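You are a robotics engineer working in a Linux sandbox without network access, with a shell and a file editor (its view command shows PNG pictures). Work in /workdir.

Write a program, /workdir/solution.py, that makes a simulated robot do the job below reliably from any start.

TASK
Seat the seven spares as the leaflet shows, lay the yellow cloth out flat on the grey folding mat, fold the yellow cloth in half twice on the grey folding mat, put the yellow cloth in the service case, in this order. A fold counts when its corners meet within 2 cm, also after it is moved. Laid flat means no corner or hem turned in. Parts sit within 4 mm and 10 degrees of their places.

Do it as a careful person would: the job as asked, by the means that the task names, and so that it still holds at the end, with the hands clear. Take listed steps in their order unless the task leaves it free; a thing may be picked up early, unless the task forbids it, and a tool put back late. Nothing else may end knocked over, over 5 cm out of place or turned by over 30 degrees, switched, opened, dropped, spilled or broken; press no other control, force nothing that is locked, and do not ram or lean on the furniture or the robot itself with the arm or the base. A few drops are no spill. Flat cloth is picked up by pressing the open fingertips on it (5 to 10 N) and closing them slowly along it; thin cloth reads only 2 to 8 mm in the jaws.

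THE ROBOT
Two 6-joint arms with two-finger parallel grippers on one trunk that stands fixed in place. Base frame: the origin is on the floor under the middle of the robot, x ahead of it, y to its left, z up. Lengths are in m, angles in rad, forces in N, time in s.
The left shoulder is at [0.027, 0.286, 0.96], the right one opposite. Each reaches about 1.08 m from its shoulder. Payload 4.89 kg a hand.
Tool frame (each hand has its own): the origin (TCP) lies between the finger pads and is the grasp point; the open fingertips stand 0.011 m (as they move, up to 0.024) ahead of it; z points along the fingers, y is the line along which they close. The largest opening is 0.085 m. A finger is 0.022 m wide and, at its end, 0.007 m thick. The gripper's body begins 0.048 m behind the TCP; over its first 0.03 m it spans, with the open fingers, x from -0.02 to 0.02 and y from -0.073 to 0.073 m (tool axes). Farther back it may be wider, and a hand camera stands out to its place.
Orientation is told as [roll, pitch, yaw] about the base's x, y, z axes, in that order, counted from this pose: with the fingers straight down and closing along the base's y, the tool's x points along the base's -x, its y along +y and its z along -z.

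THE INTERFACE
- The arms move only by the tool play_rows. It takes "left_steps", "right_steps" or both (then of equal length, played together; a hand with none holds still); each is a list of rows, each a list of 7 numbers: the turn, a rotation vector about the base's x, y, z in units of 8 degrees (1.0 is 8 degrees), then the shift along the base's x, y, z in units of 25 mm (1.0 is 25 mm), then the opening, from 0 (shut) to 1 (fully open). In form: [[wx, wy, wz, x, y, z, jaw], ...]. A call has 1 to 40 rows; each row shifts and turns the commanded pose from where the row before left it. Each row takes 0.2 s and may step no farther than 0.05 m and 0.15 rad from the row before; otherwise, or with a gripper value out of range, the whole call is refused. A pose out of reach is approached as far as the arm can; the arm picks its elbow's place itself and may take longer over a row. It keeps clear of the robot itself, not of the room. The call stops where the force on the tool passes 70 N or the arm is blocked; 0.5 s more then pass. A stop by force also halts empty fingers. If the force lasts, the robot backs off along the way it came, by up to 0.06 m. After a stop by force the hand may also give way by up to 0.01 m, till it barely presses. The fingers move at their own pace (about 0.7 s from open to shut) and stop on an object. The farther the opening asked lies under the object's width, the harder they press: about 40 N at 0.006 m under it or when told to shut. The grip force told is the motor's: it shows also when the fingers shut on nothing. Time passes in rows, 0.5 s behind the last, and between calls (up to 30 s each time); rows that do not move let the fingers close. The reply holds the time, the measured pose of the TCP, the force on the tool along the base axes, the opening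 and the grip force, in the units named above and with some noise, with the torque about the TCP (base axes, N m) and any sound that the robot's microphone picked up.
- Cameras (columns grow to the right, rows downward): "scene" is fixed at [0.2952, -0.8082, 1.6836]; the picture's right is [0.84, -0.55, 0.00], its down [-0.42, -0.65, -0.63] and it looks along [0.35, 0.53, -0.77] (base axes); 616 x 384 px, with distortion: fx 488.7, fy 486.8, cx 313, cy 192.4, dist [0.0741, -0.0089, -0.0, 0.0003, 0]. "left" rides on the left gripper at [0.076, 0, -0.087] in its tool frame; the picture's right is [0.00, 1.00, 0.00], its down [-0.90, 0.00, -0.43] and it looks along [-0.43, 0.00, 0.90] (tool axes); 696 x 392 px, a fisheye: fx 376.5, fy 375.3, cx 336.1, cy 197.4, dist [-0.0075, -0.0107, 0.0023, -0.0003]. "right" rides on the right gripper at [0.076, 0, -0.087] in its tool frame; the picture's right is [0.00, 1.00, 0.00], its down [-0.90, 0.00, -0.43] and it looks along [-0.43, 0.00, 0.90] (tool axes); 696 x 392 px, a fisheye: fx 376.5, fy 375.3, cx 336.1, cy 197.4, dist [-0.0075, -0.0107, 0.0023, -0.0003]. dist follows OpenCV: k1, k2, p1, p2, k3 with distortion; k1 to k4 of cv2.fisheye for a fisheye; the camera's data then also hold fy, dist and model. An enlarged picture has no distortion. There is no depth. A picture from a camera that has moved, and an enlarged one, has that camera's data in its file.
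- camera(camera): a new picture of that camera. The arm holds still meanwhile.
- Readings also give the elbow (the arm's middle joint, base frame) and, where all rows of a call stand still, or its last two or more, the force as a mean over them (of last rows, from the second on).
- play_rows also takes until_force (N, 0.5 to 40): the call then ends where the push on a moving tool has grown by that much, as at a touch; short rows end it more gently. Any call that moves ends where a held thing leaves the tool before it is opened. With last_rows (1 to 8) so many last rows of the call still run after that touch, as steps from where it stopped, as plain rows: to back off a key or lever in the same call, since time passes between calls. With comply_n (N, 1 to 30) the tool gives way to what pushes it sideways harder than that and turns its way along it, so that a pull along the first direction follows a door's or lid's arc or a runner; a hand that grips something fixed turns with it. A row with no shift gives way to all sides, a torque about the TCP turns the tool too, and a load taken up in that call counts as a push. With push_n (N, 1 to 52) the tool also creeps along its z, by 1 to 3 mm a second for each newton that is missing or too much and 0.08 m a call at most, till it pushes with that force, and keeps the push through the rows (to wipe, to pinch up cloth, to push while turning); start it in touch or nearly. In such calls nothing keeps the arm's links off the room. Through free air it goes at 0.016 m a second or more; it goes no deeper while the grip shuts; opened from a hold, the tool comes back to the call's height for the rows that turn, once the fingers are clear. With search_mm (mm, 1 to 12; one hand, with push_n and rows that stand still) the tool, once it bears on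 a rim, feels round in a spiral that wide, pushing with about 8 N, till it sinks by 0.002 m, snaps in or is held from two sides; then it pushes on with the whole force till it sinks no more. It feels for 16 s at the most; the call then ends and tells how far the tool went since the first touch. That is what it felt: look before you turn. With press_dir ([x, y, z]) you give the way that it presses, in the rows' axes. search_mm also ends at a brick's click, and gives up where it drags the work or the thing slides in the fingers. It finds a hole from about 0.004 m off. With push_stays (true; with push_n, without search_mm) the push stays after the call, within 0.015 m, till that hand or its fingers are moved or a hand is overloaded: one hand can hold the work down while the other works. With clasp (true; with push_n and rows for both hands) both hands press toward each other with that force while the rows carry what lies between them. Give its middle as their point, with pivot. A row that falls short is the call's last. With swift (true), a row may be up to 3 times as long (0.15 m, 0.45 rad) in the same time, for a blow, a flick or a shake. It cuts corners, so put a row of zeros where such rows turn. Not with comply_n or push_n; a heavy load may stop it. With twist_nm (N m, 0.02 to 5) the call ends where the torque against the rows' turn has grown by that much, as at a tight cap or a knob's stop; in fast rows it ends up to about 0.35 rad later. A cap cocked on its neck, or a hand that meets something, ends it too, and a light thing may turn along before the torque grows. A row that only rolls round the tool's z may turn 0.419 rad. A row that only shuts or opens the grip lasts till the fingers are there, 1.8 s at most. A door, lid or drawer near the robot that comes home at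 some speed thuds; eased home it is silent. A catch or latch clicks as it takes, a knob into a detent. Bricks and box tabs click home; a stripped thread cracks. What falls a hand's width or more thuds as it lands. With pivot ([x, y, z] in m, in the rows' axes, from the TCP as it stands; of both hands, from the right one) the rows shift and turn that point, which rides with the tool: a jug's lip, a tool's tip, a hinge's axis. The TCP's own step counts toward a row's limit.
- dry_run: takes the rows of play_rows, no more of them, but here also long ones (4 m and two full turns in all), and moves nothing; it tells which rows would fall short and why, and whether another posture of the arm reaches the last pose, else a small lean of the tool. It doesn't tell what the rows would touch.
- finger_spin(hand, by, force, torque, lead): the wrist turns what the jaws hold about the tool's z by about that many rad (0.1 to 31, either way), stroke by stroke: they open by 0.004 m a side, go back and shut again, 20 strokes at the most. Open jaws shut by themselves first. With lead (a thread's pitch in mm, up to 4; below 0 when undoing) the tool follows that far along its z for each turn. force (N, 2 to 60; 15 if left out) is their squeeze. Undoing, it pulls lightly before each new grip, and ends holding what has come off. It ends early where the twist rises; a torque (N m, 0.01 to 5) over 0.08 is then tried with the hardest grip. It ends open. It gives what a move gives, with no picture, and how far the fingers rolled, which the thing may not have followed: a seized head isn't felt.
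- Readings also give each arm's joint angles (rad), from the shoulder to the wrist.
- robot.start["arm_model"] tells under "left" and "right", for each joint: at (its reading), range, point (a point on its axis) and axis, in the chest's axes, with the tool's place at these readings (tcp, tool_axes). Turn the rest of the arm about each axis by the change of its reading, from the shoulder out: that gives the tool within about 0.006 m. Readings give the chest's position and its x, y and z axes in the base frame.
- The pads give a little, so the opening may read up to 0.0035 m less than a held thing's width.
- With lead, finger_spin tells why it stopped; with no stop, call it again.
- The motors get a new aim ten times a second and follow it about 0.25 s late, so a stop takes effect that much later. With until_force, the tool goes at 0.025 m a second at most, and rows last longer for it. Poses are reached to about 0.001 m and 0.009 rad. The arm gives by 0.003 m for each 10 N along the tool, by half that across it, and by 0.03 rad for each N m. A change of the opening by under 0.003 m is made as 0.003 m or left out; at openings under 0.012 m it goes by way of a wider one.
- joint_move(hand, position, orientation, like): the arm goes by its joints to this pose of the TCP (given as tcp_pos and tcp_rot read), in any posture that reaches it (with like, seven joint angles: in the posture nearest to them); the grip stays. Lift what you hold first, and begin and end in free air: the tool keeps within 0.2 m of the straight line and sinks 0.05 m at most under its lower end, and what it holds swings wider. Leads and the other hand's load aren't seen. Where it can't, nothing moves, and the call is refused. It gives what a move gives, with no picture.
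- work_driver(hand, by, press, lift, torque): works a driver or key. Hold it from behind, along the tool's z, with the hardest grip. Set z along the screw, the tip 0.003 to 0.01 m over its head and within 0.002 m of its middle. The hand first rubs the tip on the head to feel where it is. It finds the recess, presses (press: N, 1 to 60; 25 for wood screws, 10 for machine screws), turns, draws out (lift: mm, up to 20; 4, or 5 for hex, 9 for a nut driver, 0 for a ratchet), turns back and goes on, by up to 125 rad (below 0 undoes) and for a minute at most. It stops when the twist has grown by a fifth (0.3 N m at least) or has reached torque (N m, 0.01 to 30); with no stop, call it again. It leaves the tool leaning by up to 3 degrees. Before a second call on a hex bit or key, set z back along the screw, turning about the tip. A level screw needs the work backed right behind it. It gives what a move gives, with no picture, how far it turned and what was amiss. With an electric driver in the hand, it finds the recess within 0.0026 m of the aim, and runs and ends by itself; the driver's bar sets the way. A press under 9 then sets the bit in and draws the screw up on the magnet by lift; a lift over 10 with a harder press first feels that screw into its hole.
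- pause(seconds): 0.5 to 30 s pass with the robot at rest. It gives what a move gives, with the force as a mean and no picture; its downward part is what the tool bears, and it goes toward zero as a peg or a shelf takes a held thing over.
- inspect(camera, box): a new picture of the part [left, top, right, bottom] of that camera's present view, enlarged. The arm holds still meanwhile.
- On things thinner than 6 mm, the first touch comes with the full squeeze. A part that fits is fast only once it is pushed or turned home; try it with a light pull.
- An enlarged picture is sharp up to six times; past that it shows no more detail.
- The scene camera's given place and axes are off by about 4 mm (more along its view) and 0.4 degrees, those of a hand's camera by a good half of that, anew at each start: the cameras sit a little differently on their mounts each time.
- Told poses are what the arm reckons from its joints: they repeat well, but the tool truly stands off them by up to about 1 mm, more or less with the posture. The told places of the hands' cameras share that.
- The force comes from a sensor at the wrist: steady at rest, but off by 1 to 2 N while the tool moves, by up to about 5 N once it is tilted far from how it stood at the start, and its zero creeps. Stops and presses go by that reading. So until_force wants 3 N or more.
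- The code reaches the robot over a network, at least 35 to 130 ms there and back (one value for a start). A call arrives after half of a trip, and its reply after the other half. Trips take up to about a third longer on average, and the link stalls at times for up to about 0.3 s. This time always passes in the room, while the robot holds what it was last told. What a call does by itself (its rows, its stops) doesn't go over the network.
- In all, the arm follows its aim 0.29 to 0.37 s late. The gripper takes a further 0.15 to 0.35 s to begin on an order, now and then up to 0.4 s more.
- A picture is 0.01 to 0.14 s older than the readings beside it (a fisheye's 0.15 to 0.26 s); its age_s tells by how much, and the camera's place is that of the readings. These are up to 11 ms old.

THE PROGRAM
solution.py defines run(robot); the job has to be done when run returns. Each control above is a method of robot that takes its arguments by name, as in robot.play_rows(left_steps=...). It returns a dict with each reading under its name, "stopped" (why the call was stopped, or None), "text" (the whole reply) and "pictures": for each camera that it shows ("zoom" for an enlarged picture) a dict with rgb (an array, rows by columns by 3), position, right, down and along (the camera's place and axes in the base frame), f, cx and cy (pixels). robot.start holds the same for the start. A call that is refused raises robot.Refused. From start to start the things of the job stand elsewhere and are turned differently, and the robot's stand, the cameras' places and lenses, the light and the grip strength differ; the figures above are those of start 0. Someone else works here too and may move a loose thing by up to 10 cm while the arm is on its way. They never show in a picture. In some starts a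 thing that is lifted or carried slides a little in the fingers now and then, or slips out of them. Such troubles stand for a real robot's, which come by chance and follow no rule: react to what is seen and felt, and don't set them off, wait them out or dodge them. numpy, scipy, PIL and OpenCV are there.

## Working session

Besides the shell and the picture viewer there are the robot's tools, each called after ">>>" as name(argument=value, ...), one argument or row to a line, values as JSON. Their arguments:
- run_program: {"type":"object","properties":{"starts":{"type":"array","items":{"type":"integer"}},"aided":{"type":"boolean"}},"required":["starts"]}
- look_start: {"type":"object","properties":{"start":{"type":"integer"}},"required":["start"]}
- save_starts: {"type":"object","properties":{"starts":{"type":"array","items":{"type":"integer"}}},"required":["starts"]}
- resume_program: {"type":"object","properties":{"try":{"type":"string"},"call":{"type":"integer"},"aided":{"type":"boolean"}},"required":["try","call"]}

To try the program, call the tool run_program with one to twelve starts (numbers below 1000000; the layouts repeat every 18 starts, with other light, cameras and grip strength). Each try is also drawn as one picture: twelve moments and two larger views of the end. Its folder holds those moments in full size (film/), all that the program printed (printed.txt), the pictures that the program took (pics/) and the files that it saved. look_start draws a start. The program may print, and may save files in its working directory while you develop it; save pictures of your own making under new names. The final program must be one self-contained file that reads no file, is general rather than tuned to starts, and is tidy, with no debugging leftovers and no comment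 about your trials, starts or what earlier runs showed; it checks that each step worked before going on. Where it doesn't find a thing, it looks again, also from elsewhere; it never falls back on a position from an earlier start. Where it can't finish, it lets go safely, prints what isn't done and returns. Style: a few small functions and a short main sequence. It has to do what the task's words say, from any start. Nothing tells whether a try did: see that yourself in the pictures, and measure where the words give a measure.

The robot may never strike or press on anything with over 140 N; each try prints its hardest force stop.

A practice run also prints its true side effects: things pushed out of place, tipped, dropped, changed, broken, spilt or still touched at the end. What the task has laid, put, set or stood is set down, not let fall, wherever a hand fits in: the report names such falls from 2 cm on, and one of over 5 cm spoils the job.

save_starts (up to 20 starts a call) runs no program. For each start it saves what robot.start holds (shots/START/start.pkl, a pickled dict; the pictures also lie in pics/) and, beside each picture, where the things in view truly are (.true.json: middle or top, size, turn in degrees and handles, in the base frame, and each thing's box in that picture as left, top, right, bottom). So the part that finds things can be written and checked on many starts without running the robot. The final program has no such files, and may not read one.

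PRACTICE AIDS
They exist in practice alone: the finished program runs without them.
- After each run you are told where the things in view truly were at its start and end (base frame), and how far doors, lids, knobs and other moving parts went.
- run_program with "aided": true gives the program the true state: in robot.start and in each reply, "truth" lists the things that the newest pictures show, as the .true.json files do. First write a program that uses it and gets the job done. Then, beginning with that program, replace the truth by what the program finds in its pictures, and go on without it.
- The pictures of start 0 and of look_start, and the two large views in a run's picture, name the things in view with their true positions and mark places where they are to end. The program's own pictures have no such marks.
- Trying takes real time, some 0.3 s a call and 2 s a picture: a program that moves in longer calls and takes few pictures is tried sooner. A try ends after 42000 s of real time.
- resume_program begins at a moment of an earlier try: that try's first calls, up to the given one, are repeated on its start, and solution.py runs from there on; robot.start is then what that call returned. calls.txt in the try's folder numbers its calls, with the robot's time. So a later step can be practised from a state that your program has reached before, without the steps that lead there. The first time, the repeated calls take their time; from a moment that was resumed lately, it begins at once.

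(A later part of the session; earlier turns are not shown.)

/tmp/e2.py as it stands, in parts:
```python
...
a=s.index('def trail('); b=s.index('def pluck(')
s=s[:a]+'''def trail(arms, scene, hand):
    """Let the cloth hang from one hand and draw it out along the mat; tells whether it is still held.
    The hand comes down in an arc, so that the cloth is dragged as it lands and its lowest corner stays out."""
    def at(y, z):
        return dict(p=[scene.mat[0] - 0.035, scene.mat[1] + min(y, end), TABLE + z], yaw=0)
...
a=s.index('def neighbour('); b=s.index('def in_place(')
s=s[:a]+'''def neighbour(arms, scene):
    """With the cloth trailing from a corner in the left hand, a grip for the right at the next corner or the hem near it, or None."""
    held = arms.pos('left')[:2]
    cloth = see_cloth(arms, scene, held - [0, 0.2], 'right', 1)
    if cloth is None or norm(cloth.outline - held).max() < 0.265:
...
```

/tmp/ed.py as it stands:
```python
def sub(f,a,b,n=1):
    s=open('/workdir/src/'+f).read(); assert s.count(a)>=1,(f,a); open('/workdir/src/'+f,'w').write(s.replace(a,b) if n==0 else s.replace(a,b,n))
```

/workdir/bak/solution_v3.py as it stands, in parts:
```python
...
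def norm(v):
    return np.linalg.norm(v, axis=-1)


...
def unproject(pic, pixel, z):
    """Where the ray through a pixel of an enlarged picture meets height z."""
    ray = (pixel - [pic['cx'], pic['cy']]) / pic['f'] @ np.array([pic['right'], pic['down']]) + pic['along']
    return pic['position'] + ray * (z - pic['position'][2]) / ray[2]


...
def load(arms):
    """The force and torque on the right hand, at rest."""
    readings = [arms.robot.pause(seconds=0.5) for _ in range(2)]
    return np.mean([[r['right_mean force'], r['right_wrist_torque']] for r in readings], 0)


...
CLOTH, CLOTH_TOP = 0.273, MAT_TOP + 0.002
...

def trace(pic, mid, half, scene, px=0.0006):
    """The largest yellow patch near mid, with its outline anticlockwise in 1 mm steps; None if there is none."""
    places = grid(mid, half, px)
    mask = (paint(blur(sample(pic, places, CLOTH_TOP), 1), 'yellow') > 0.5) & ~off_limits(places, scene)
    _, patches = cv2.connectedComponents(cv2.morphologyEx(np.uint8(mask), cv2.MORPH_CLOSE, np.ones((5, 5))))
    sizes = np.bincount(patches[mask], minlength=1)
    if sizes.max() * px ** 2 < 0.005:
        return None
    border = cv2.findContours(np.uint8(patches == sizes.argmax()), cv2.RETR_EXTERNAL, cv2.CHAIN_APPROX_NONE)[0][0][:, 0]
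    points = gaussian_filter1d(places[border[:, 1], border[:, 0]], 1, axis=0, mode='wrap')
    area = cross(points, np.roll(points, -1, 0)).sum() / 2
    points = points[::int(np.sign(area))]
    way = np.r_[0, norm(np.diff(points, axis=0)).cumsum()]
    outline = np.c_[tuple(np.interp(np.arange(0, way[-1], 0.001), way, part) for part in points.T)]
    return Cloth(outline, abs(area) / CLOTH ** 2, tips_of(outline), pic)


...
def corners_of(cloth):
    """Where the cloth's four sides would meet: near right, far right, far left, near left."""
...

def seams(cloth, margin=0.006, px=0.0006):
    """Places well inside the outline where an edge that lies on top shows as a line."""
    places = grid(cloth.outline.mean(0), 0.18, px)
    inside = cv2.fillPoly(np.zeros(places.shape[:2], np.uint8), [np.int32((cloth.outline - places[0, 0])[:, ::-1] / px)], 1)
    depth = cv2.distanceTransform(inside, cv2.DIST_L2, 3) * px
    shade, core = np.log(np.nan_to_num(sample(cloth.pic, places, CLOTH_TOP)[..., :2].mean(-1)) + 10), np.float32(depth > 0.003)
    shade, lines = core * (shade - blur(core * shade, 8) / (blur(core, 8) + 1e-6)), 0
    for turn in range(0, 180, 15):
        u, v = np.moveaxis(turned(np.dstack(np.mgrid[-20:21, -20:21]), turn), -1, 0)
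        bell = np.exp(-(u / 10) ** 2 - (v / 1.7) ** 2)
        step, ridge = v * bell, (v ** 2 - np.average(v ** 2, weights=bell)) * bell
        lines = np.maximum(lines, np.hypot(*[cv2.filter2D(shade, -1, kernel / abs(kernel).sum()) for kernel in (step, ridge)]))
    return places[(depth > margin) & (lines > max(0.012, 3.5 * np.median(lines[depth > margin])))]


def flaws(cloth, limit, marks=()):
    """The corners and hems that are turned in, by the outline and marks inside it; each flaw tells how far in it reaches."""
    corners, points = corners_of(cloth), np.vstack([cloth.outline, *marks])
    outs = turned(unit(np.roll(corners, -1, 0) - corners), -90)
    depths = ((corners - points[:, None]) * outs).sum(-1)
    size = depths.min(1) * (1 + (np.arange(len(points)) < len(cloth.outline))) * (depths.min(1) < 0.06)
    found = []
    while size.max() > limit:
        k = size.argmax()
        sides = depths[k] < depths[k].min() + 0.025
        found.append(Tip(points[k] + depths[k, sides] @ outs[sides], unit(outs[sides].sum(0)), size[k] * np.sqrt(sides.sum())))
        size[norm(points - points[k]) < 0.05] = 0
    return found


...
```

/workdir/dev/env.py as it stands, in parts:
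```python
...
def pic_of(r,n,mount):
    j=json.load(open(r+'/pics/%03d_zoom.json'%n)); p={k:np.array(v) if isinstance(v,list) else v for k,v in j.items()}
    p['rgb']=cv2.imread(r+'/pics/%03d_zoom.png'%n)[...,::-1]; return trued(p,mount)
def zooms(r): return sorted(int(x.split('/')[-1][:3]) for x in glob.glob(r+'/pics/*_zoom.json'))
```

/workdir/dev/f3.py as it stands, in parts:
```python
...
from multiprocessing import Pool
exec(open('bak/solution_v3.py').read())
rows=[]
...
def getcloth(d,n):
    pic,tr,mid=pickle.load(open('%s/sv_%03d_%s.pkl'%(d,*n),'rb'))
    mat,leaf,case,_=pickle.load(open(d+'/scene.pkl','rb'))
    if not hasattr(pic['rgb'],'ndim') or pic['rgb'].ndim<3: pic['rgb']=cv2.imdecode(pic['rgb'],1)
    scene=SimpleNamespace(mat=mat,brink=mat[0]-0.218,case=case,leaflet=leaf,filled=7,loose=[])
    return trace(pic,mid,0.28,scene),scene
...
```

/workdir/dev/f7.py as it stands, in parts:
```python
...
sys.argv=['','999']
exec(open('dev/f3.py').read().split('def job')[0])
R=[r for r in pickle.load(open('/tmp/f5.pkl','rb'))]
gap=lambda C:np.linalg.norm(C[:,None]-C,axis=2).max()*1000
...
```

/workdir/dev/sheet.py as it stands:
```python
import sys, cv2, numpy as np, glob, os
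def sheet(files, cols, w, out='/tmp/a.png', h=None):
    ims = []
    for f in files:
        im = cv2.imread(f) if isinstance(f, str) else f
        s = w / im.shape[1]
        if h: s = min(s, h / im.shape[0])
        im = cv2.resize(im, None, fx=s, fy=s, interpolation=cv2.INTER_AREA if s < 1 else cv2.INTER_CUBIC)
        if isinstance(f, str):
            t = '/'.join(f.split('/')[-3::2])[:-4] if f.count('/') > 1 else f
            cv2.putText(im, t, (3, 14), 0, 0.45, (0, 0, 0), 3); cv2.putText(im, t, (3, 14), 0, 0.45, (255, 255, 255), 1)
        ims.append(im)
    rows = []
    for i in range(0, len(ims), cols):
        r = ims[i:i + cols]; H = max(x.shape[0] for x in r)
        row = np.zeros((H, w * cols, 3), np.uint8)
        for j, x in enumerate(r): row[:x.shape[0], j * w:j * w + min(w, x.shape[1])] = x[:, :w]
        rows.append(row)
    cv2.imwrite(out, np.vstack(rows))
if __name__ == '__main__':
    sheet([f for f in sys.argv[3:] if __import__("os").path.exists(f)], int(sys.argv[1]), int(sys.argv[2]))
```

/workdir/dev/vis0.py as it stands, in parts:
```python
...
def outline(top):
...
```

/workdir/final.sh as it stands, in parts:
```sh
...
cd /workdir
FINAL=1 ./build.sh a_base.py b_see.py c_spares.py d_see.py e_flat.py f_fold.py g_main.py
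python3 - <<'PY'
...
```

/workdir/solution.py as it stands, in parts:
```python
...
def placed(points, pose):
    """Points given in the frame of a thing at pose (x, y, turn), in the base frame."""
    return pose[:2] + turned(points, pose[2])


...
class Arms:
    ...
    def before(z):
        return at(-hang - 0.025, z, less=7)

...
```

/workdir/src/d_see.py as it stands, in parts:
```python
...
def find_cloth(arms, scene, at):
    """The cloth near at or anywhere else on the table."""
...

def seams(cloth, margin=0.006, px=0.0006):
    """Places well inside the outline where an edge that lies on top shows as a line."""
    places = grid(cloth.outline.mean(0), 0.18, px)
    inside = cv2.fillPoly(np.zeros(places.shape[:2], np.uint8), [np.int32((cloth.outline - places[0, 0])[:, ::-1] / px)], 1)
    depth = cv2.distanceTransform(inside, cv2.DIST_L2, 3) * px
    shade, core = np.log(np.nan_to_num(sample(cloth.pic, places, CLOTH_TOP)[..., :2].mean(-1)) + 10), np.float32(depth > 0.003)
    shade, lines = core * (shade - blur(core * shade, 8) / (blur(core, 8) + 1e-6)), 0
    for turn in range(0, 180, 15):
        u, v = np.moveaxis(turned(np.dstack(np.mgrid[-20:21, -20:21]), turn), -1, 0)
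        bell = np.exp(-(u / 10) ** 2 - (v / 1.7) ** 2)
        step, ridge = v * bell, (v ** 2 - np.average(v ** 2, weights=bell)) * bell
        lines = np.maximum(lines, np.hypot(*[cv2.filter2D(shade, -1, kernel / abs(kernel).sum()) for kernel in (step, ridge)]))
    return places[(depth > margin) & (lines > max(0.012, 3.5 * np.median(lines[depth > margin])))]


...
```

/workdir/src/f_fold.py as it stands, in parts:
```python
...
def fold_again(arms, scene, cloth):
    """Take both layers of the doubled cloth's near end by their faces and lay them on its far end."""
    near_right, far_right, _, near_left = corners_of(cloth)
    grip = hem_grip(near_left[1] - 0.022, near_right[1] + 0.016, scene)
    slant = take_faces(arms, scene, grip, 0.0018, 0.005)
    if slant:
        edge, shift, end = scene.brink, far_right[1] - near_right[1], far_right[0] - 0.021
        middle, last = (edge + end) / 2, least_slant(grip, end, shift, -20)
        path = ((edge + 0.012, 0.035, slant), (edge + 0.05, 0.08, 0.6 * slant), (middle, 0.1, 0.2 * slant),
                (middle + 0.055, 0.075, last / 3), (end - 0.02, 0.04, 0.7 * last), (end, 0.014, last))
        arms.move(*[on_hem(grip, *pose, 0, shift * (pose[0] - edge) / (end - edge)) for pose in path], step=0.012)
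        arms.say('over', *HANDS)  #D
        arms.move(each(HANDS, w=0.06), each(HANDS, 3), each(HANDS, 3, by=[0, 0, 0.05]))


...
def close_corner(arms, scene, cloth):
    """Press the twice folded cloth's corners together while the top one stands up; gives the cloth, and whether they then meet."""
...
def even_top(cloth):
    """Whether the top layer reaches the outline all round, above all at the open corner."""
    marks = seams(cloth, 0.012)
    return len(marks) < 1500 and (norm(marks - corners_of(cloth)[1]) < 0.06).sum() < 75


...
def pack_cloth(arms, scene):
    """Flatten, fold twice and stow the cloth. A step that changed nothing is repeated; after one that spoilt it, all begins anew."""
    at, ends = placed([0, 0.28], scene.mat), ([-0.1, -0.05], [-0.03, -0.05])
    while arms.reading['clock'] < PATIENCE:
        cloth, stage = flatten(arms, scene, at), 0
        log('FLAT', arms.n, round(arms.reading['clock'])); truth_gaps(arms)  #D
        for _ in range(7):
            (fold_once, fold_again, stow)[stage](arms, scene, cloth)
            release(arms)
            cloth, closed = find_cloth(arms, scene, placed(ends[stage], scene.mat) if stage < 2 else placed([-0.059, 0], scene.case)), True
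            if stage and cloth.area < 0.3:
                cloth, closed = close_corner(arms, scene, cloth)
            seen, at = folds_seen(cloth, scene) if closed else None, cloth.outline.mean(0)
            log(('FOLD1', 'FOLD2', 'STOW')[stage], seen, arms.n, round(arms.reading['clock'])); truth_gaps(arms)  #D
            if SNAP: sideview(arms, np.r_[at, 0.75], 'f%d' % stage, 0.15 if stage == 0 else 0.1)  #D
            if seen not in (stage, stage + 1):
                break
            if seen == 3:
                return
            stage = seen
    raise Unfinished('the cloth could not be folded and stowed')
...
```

View /tmp/a.png

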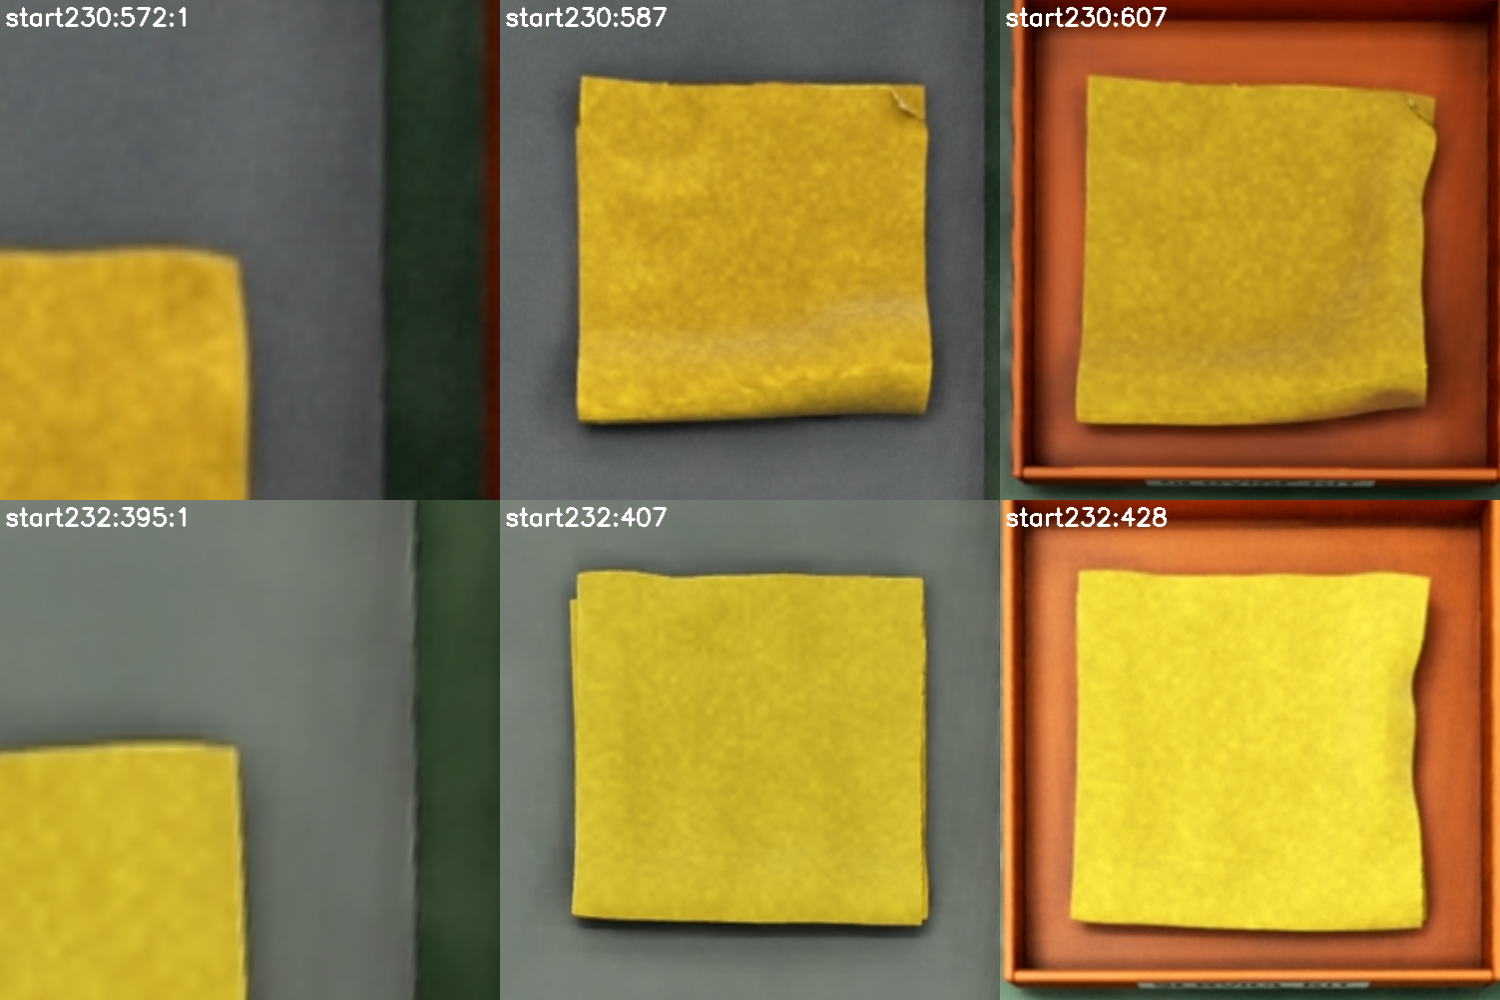

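```bash
cd /workdir && wc -l runs/157_*/calls.txt; sed -n 1,30p runs/157_start231/calls.txt | cut -c1-200; ls runs/157_start231/pics | sed -n 1,60p | tr '\n' ' '
```

```text
   385 runs/157_start198/calls.txt
   430 runs/157_start199/calls.txt
   435 runs/157_start200/calls.txt
   493 runs/157_start201/calls.txt
   421 runs/157_start202/calls.txt
   492 runs/157_start203/calls.txt
   422 runs/157_start224/calls.txt
  1181 runs/157_start229/calls.txt
   558 runs/157_start230/calls.txt
   669 runs/157_start231/calls.txt
   385 runs/157_start232/calls.txt
   444 runs/157_start251/calls.txt
  6315 total
1 0.1 s camera
2 0.1 s camera
3 1.6 s play_rows
4 4.5 s play_rows
5 6.1 s play_rows
6 7.2 s pause
7 7.2 s camera
8 10.6 s play_rows
9 11.6 s pause
10 11.6 s inspect
11 13.3 s play_rows
12 14.4 s pause
13 14.4 s inspect
14 17.7 s play_rows
15 18.7 s pause
16 18.8 s inspect
17 20.2 s play_rows
18 21.3 s pause
19 21.3 s inspect
20 26.8 s play_rows
21 27.8 s pause
22 27.9 s inspect
23 29.3 s play_rows
24 30.4 s pause
25 30.4 s inspect
26 35.2 s play_rows
27 38.8 s play_rows
28 39.8 s pause
29 39.9 s inspect
30 43.0 s play_rows
000_left.json 000_left.png 000_right.json 000_right.png 000_scene.json 000_scene.png 001_left.json 001_left.png 002_right.json 002_right.png 008_left.json 008_left.png 012_zoom.json 012_zoom.png 015_zoom.json 015_zoom.png 019_zoom.json 019_zoom.png 022_zoom.json 022_zoom.png 026_zoom.json 026_zoom.png 029_zoom.json 029_zoom.png 034_zoom.json 034_zoom.png 038_right.json 038_right.png 042_zoom.json 042_zoom.png 045_zoom.json 045_zoom.png 049_zoom.json 049_zoom.png 052_zoom.json 052_zoom.png 056_zoom.json 056_zoom.png 059_zoom.json 059_zoom.png 063_right.json 063_right.png 067_zoom.json 067_zoom.png 070_zoom.json 070_zoom.png 074_zoom.json 074_zoom.png 078_zoom.json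 078_zoom.png 082_zoom.json 082_zoom.png 085_zoom.json 085_zoom.png 111_zoom.json 111_zoom.png 114_zoom.json 114_zoom.png 118_zoom.json 118_zoom.png 
```

```bash
cd /workdir && cat > dev/f8.py <<'EOF'
import sys,json
sys.argv=['','999']
exec(open('dev/f3.py').read().split('def job')[0])
src=open('bak/solution_v3.py').read()
exec(src[src.index('def seams'):src.index('def flaws')].replace('px=0.0006','turns=range(0,180,15), px=0.0006').replace('in range(0, 180, 15)','in turns'))
R=[r for r in pickle.load(open('/tmp/f5.pkl','rb'))]
gap=lambda C:np.linalg.norm(C[:,None]-C,axis=2).max()*1000
R=[r for r in R if gap(r['C2'])<45]
R.sort(key=lambda r:-gap(r['C2']))
def meas(b):
    K=corners_of(b); return [[int((norm(seams(b,m,t)-K[1])<0.022).sum()) for m in (0.005,0.007)] for t in ([45],[135])]
def job(r):
    b,_=getcloth(r['dir'],r['n2'])
    return '%-13s F2 %2.0f/%2.0f %s'%(r['dir'][5:],gap(r['C2']),gap(r['C2'][:,:2]),meas(b))+(' end %2.0f/%2.0f %s'%(gap(r['C3']),gap(r['C3'][:,:2]),meas(getcloth(r['dir'],r['n3'])[0])) if 'C3' in r else '')
def job2(a):
    out=[];cs=[]
    for n in a[1:]:
        r='runs/157_start%d'%a[0]
        p={k:np.array(v) if isinstance(v,list) else v for k,v in json.load(open(r+'/pics/%03d_zoom.json'%n)).items()}; p['rgb']=cv2.imread(r+'/pics/%03d_zoom.png'%n)[...,::-1]
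        mid=unproject(p,np.array(p['rgb'].shape[1::-1])/2,CLOTH_TOP)[:2]; cs.append(trace(p,mid,0.2,SimpleNamespace(leaflet=np.array([2,0,0.]),filled=0)))
    g=max(-cv2.pointPolygonTest(np.float32(cs[0].outline),tuple(map(float,p)),True) for p in cs[1].outline)*1000
    return '%d grow %.1f %s end %s'%(a[0],g,meas(cs[1]),meas(cs[2]))
with Pool(8) as p:
    print('\n'.join(p.map(job,R)))
    print('\n'.join(p.map(job2,[(198,393,408,428),(199,444,456,476),(200,443,460,480),(201,510,522,542),(202,434,446,466),(203,494,520,540),(224,436,448,468),(229,1219,1230,1249),(230,572,587,607),(231,689,702,722),(232,395,407,428),(251,438,458,488)])))
EOF
python3 dev/f8.py; python3 dev/sheet.py 14 140 $(ls runs/157_start231/pics/*_zoom.png | awk -F/ '{n=substr($4,1,3)+0; if (n>66 && n<560) print}')
```

```text
144_start149  F2 38/31 [[26, 20], [45, 34]] end 40/29 [[100, 84], [196, 186]]
151_start17   F2 28/22 [[207, 158], [397, 270]]
156_start2    F2 26/26 [[0, 0], [0, 0]]
152_start179  F2 24/24 [[0, 0], [0, 0]] end 19/19 [[0, 0], [0, 0]]
144_start158  F2 23/15 [[77, 51], [44, 30]]
156_start233  F2 21/21 [[0, 0], [159, 66]]
151_start215  F2 20/19 [[17, 5], [0, 0]] end 15/15 [[0, 0], [0, 0]]
144_start151  F2 17/16 [[0, 0], [0, 0]] end 17/13 [[0, 0], [0, 0]]
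144_start145  F2 16/ 8 [[0, 0], [0, 0]] end 22/ 8 [[0, 0], [0, 0]]
147_start173  F2 16/15 [[0, 0], [0, 0]] end 16/15 [[0, 0], [0, 0]]
156_start17   F2 16/11 [[0, 0], [0, 0]] end 19/18 [[0, 0], [0, 0]]
147_start176  F2 14/11 [[60, 53], [0, 0]] end 20/15 [[17, 1], [8, 0]]
152_start161  F2 14/13 [[0, 0], [0, 0]] end  9/ 8 [[0, 0], [0, 0]]
147_start168  F2 14/ 9 [[0, 0], [11, 0]] end 13/ 9 [[0, 0], [0, 0]]
152_start53   F2 13/13 [[0, 0], [0, 0]] end 12/11 [[0, 0], [0, 0]]
147_start163  F2 13/12 [[0, 0], [0, 0]] end 17/17 [[0, 0], [0, 0]]
151_start107  F2 13/13 [[0, 0], [0, 0]] end 13/13 [[0, 0], [0, 0]]
151_start71   F2 13/13 [[0, 0], [0, 0]] end 12/12 [[0, 0], [0, 0]]
144_start152  F2 13/11 [[0, 0], [0, 0]] end 18/11 [[0, 0], [13, 0]]
147_start170  F2 13/ 8 [[0, 0], [0, 0]] end 14/ 6 [[0, 0], [0, 0]]
147_start175  F2 13/ 8 [[0, 0], [0, 0]] end 13/ 9 [[0, 0], [7, 0]]
144_start157  F2 13/10 [[0, 0], [0, 0]] end 14/ 9 [[0, 0], [0, 0]]
156_start1    F2 12/ 7 [[0, 0], [0, 0]] end 10/ 9 [[0, 0], [0, 0]]
152_start20   F2 12/11 [[0, 0], [0, 0]] end 18/14 [[0, 0], [0, 0]]
156_start211  F2 12/ 9 [[0, 0], [0, 0]] end 15/ 9 [[0, 0], [0, 0]]
152_start32   F2 11/11 [[0, 0], [103, 42]] end 11/10 [[6, 6], [38, 4]]
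147_start162  F2 11/11 [[0, 0], [0, 0]] end 12/10 [[0, 0], [0, 0]]
144_start147  F2 11/ 2 [[0, 0], [0, 0]] end 21/ 4 [[0, 0], [0, 0]]
147_start165  F2 10/ 7 [[0, 0], [0, 0]] end  9/ 9 [[0, 0], [0, 0]]
156_start35   F2 10/10 [[0, 0], [0, 0]]
147_start164  F2 10/10 [[0, 0], [0, 0]] end 10/10 [[0, 0], [0, 0]]
156_start6    F2 10/ 9 [[0, 0], [0, 0]] end 15/10 [[0, 0], [0, 0]]
147_start172  F2 10/ 6 [[0, 0], [0, 0]] end  9/ 9 [[0, 0], [0, 0]]
156_start14   F2  9/ 8 [[0, 0], [0, 0]]
144_start148  F2  9/ 4 [[0, 0], [54, 54]] end 11/ 5 [[0, 0], [0, 0]]
156_start214  F2  9/ 4 [[0, 0], [0, 0]]
144_start160  F2  8/ 6 [[0, 0], [0, 0]] end 10/ 8 [[0, 0], [0, 0]]
156_start3    F2  8/ 8 [[0, 0], [0, 0]] end  9/ 9 [[0, 0], [0, 0]]
156_start9    F2  7/ 6 [[0, 0], [0, 0]] end  6/ 4 [[0, 0], [0, 0]]
147_start174  F2  7/ 4 [[0, 0], [0, 0]] end 11/ 8 [[0, 0], [0, 0]]
198 grow 8.1 [[0, 0], [0, 0]] end [[0, 0], [0, 0]]
199 grow 5.6 [[0, 0], [0, 0]] end [[0, 0], [0, 0]]
200 grow 6.0 [[0, 0], [0, 0]] end [[0, 0], [0, 0]]
201 grow 10.9 [[0, 0], [0, 0]] end [[0, 0], [0, 0]]
202 grow 7.7 [[0, 0], [0, 0]] end [[0, 0], [0, 0]]
203 grow 7.5 [[0, 0], [0, 0]] end [[0, 0], [0, 0]]
224 grow 11.5 [[0, 0], [0, 0]] end [[0, 0], [0, 0]]
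229 grow 10.1 [[0, 0], [0, 0]] end [[0, 0], [0, 0]]
230 grow 9.7 [[116, 72], [231, 118]] end [[6, 0], [59, 6]]
231 grow 13.6 [[0, 0], [0, 0]] end [[0, 0], [0, 0]]
232 grow 10.9 [[0, 0], [0, 0]] end [[0, 0], [0, 0]]
251 grow 11.2 [[0, 0], [0, 0]] end [[0, 0], [0, 0]]
```

View /tmp/a.png

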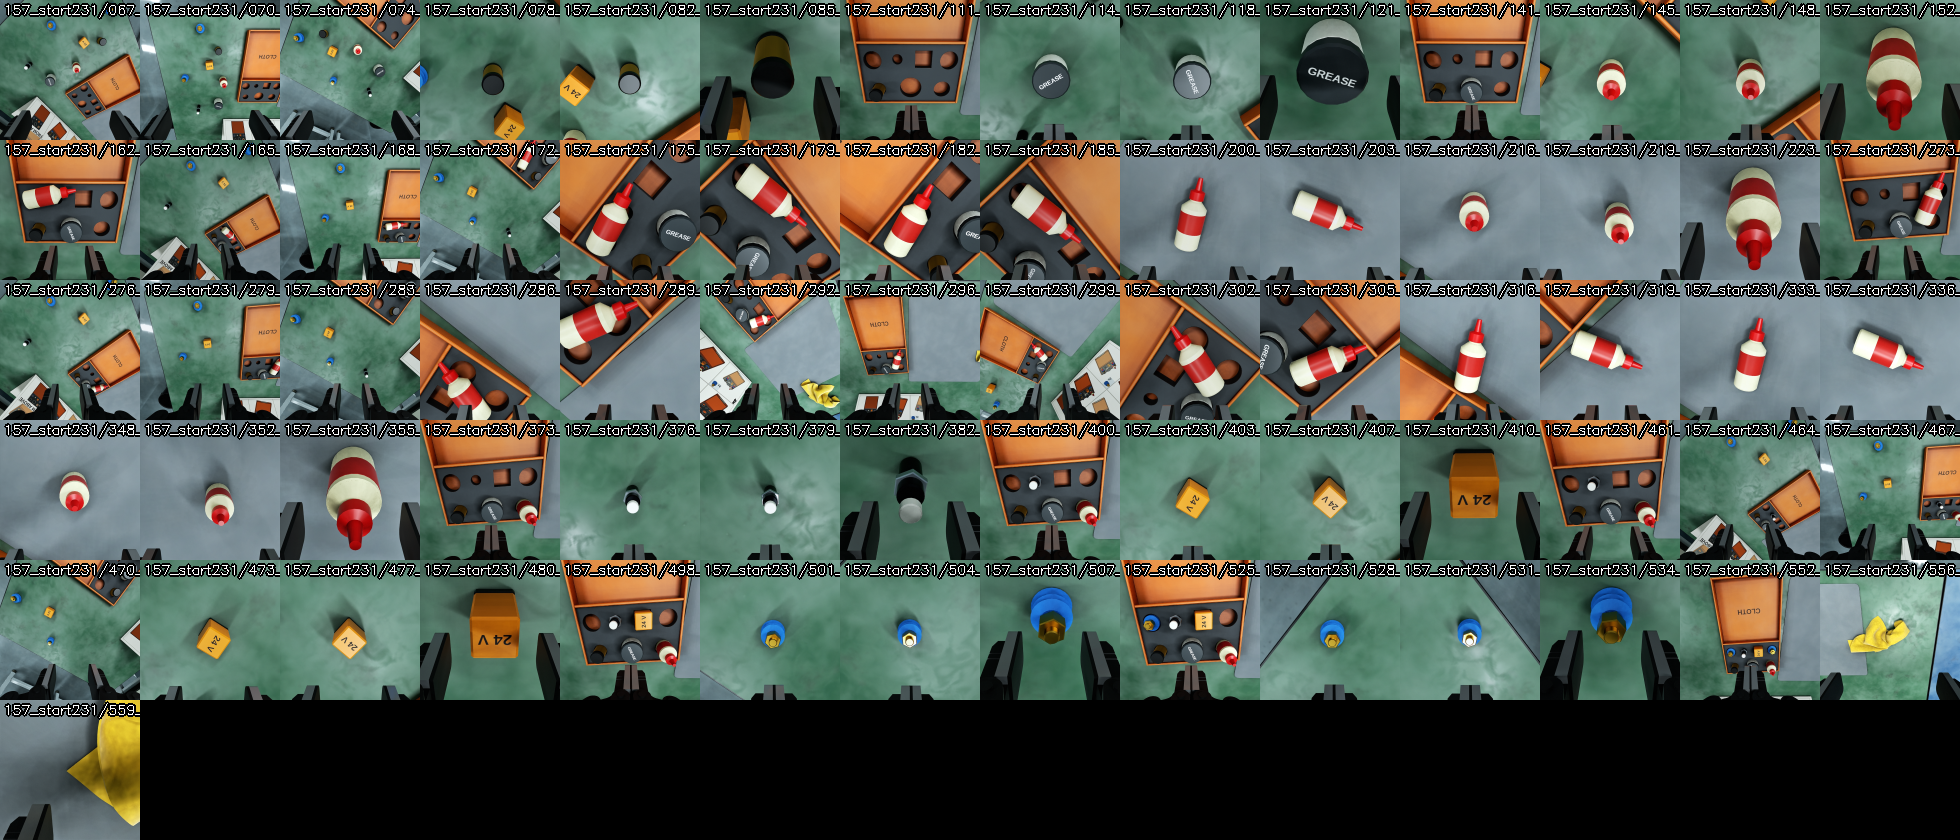

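```bash
cd /workdir && python3 - <<'EOF'
exec(open('/tmp/ed.py').read())
sub('d_see.py','def seams(cloth, margin=0.006, px=0.0006):','def seams(cloth, margin=0.006, turns=range(0, 180, 15), px=0.0006):')
sub('d_see.py','    for turn in range(0, 180, 15):\n        u, v','    for turn in turns:\n        u, v')
sub('f_fold.py','''lay them on its far end."""
    near_right, far_right, _, near_left = corners_of(cloth)
''','''lay them on its far end.
    Hands that scoop at a small slant stop shorter, as the hem then lands farther beyond them."""
    near_right, far_right, far_left, near_left = corners_of(cloth)
    far, near = (far_right + far_left) / 2, (near_right + near_left) / 2
''')
sub('f_fold.py','scene.brink, far_right[1] - near_right[1], far_right[0] - 0.021','scene.brink, far[1] - near[1] + 0.0015, far[0] - np.interp(slant, [36, 56], [0.029, 0.023])')
sub('f_fold.py','''all round, above all at the open corner."""
    marks = seams(cloth, 0.012)
    return len(marks) < 1500 and (norm(marks - corners_of(cloth)[1]) < 0.06).sum() < 75
''','''all round and has no dog-ear at the open corner."""
    marks, ears, corner = seams(cloth, 0.012), seams(cloth, 0.005, [135]), corners_of(cloth)[1]
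    return len(marks) < 1500 and (norm(marks - corner) < 0.06).sum() < 75 and (norm(ears - corner) < 0.022).sum() < 140


def overshoot(cloth, before):
    """How far the half that was folded over reaches beyond the one that it now hides."""
    return max(-cv2.pointPolygonTest(np.float32(before.outline), point, True) for point in cloth.outline.tolist())
''')
sub('f_fold.py','''            cloth, closed = find_cloth(arms, scene, placed(ends[stage], scene.mat) if stage < 2 else placed([-0.059, 0], scene.case)), True
            if stage and cloth.area < 0.3:
                cloth, closed = close_corner(arms, scene, cloth)
''','''            before, closed = cloth, True
            cloth = find_cloth(arms, scene, placed(ends[stage], scene.mat) if stage < 2 else placed([-0.059, 0], scene.case))
            if stage and cloth.area < 0.3:
                cloth, closed = close_corner(arms, scene, cloth)
                closed &= stage == 2 or overshoot(cloth, before) < 0.0105
''')
EOF
./final.sh; python3 - <<'EOF'
import pickle,json
exec(open('/workdir/solution.py').read())
def ld(s,n):
    r='/workdir/runs/157_start%d'%s
    p={k:np.array(v) if isinstance(v,list) else v for k,v in json.load(open(r+'/pics/%03d_zoom.json'%n)).items()}; p['rgb']=cv2.imread(r+'/pics/%03d_zoom.png'%n)[...,::-1]
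    return trace(p,unproject(p,np.array(p['rgb'].shape[1::-1])/2,CLOTH_TOP)[:2],0.2,SimpleNamespace(leaflet=np.array([2,0,0.]),filled=0))
for s,a,b,c in (198,393,408,428),(230,572,587,607),(231,689,702,722):
    a,b,c=(ld(s,n) for n in (a,b,c)); closed=np.float64(0.01)<0.017; closed&= 1==2 or overshoot(b,a)<0.0105
    print(s,overshoot(b,a),closed,even_top(b),even_top(c))
EOF
diff bak/solution_v3.py solution.py; cp solution.py bak/solution_v4.py; rm -rf bak/src_v4; cp -r src bak/src_v4; df -h /workdir | tail -1
```

```text
1646 solution.py
undefined set()
unused {'_', '__init__', 'run'}
1641 lines; longest 154
198 0.00813064766736149 True True True
230 0.009697737977268694 True False True
231 0.01360032988082417 False True True
903c903
< def seams(cloth, margin=0.006, px=0.0006):
---
> def seams(cloth, margin=0.006, turns=range(0, 180, 15), px=0.0006):
910c910
<     for turn in range(0, 180, 15):
---
>     for turn in turns:
1520,1521c1520,1523
<     """Take both layers of the doubled cloth's near end by their faces and lay them on its far end."""
<     near_right, far_right, _, near_left = corners_of(cloth)
---
>     """Take both layers of the doubled cloth's near end by their faces and lay them on its far end.
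>     Hands that scoop at a small slant stop shorter, as the hem then lands farther beyond them."""
>     near_right, far_right, far_left, near_left = corners_of(cloth)
>     far, near = (far_right + far_left) / 2, (near_right + near_left) / 2
1525c1527
<         edge, shift, end = scene.brink, far_right[1] - near_right[1], far_right[0] - 0.021
---
>         edge, shift, end = scene.brink, far[1] - near[1] + 0.0015, far[0] - np.interp(slant, [36, 56], [0.029, 0.023])
1574,1576c1576,1583
<     """Whether the top layer reaches the outline all round, above all at the open corner."""
<     marks = seams(cloth, 0.012)
<     return len(marks) < 1500 and (norm(marks - corners_of(cloth)[1]) < 0.06).sum() < 75
---
>     """Whether the top layer reaches the outline all round and has no dog-ear at the open corner."""
>     marks, ears, corner = seams(cloth, 0.012), seams(cloth, 0.005, [135]), corners_of(cloth)[1]
>     return len(marks) < 1500 and (norm(marks - corner) < 0.06).sum() < 75 and (norm(ears - corner) < 0.022).sum() < 140
> 
> 
> def overshoot(cloth, before):
>     """How far the half that was folded over reaches beyond the one that it now hides."""
>     return max(-cv2.pointPolygonTest(np.float32(before.outline), point, True) for point in cloth.outline.tolist())
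1599c1606,1607
<             cloth, closed = find_cloth(arms, scene, placed(ends[stage], scene.mat) if stage < 2 else placed([-0.059, 0], scene.case)), True
---
>             before, closed = cloth, True
>             cloth = find_cloth(arms, scene, placed(ends[stage], scene.mat) if stage < 2 else placed([-0.059, 0], scene.case))
1601a1610
>                 closed &= stage == 2 or overshoot(cloth, before) < 0.0105
/dev/vda        252G   18G   64G  22% /
```

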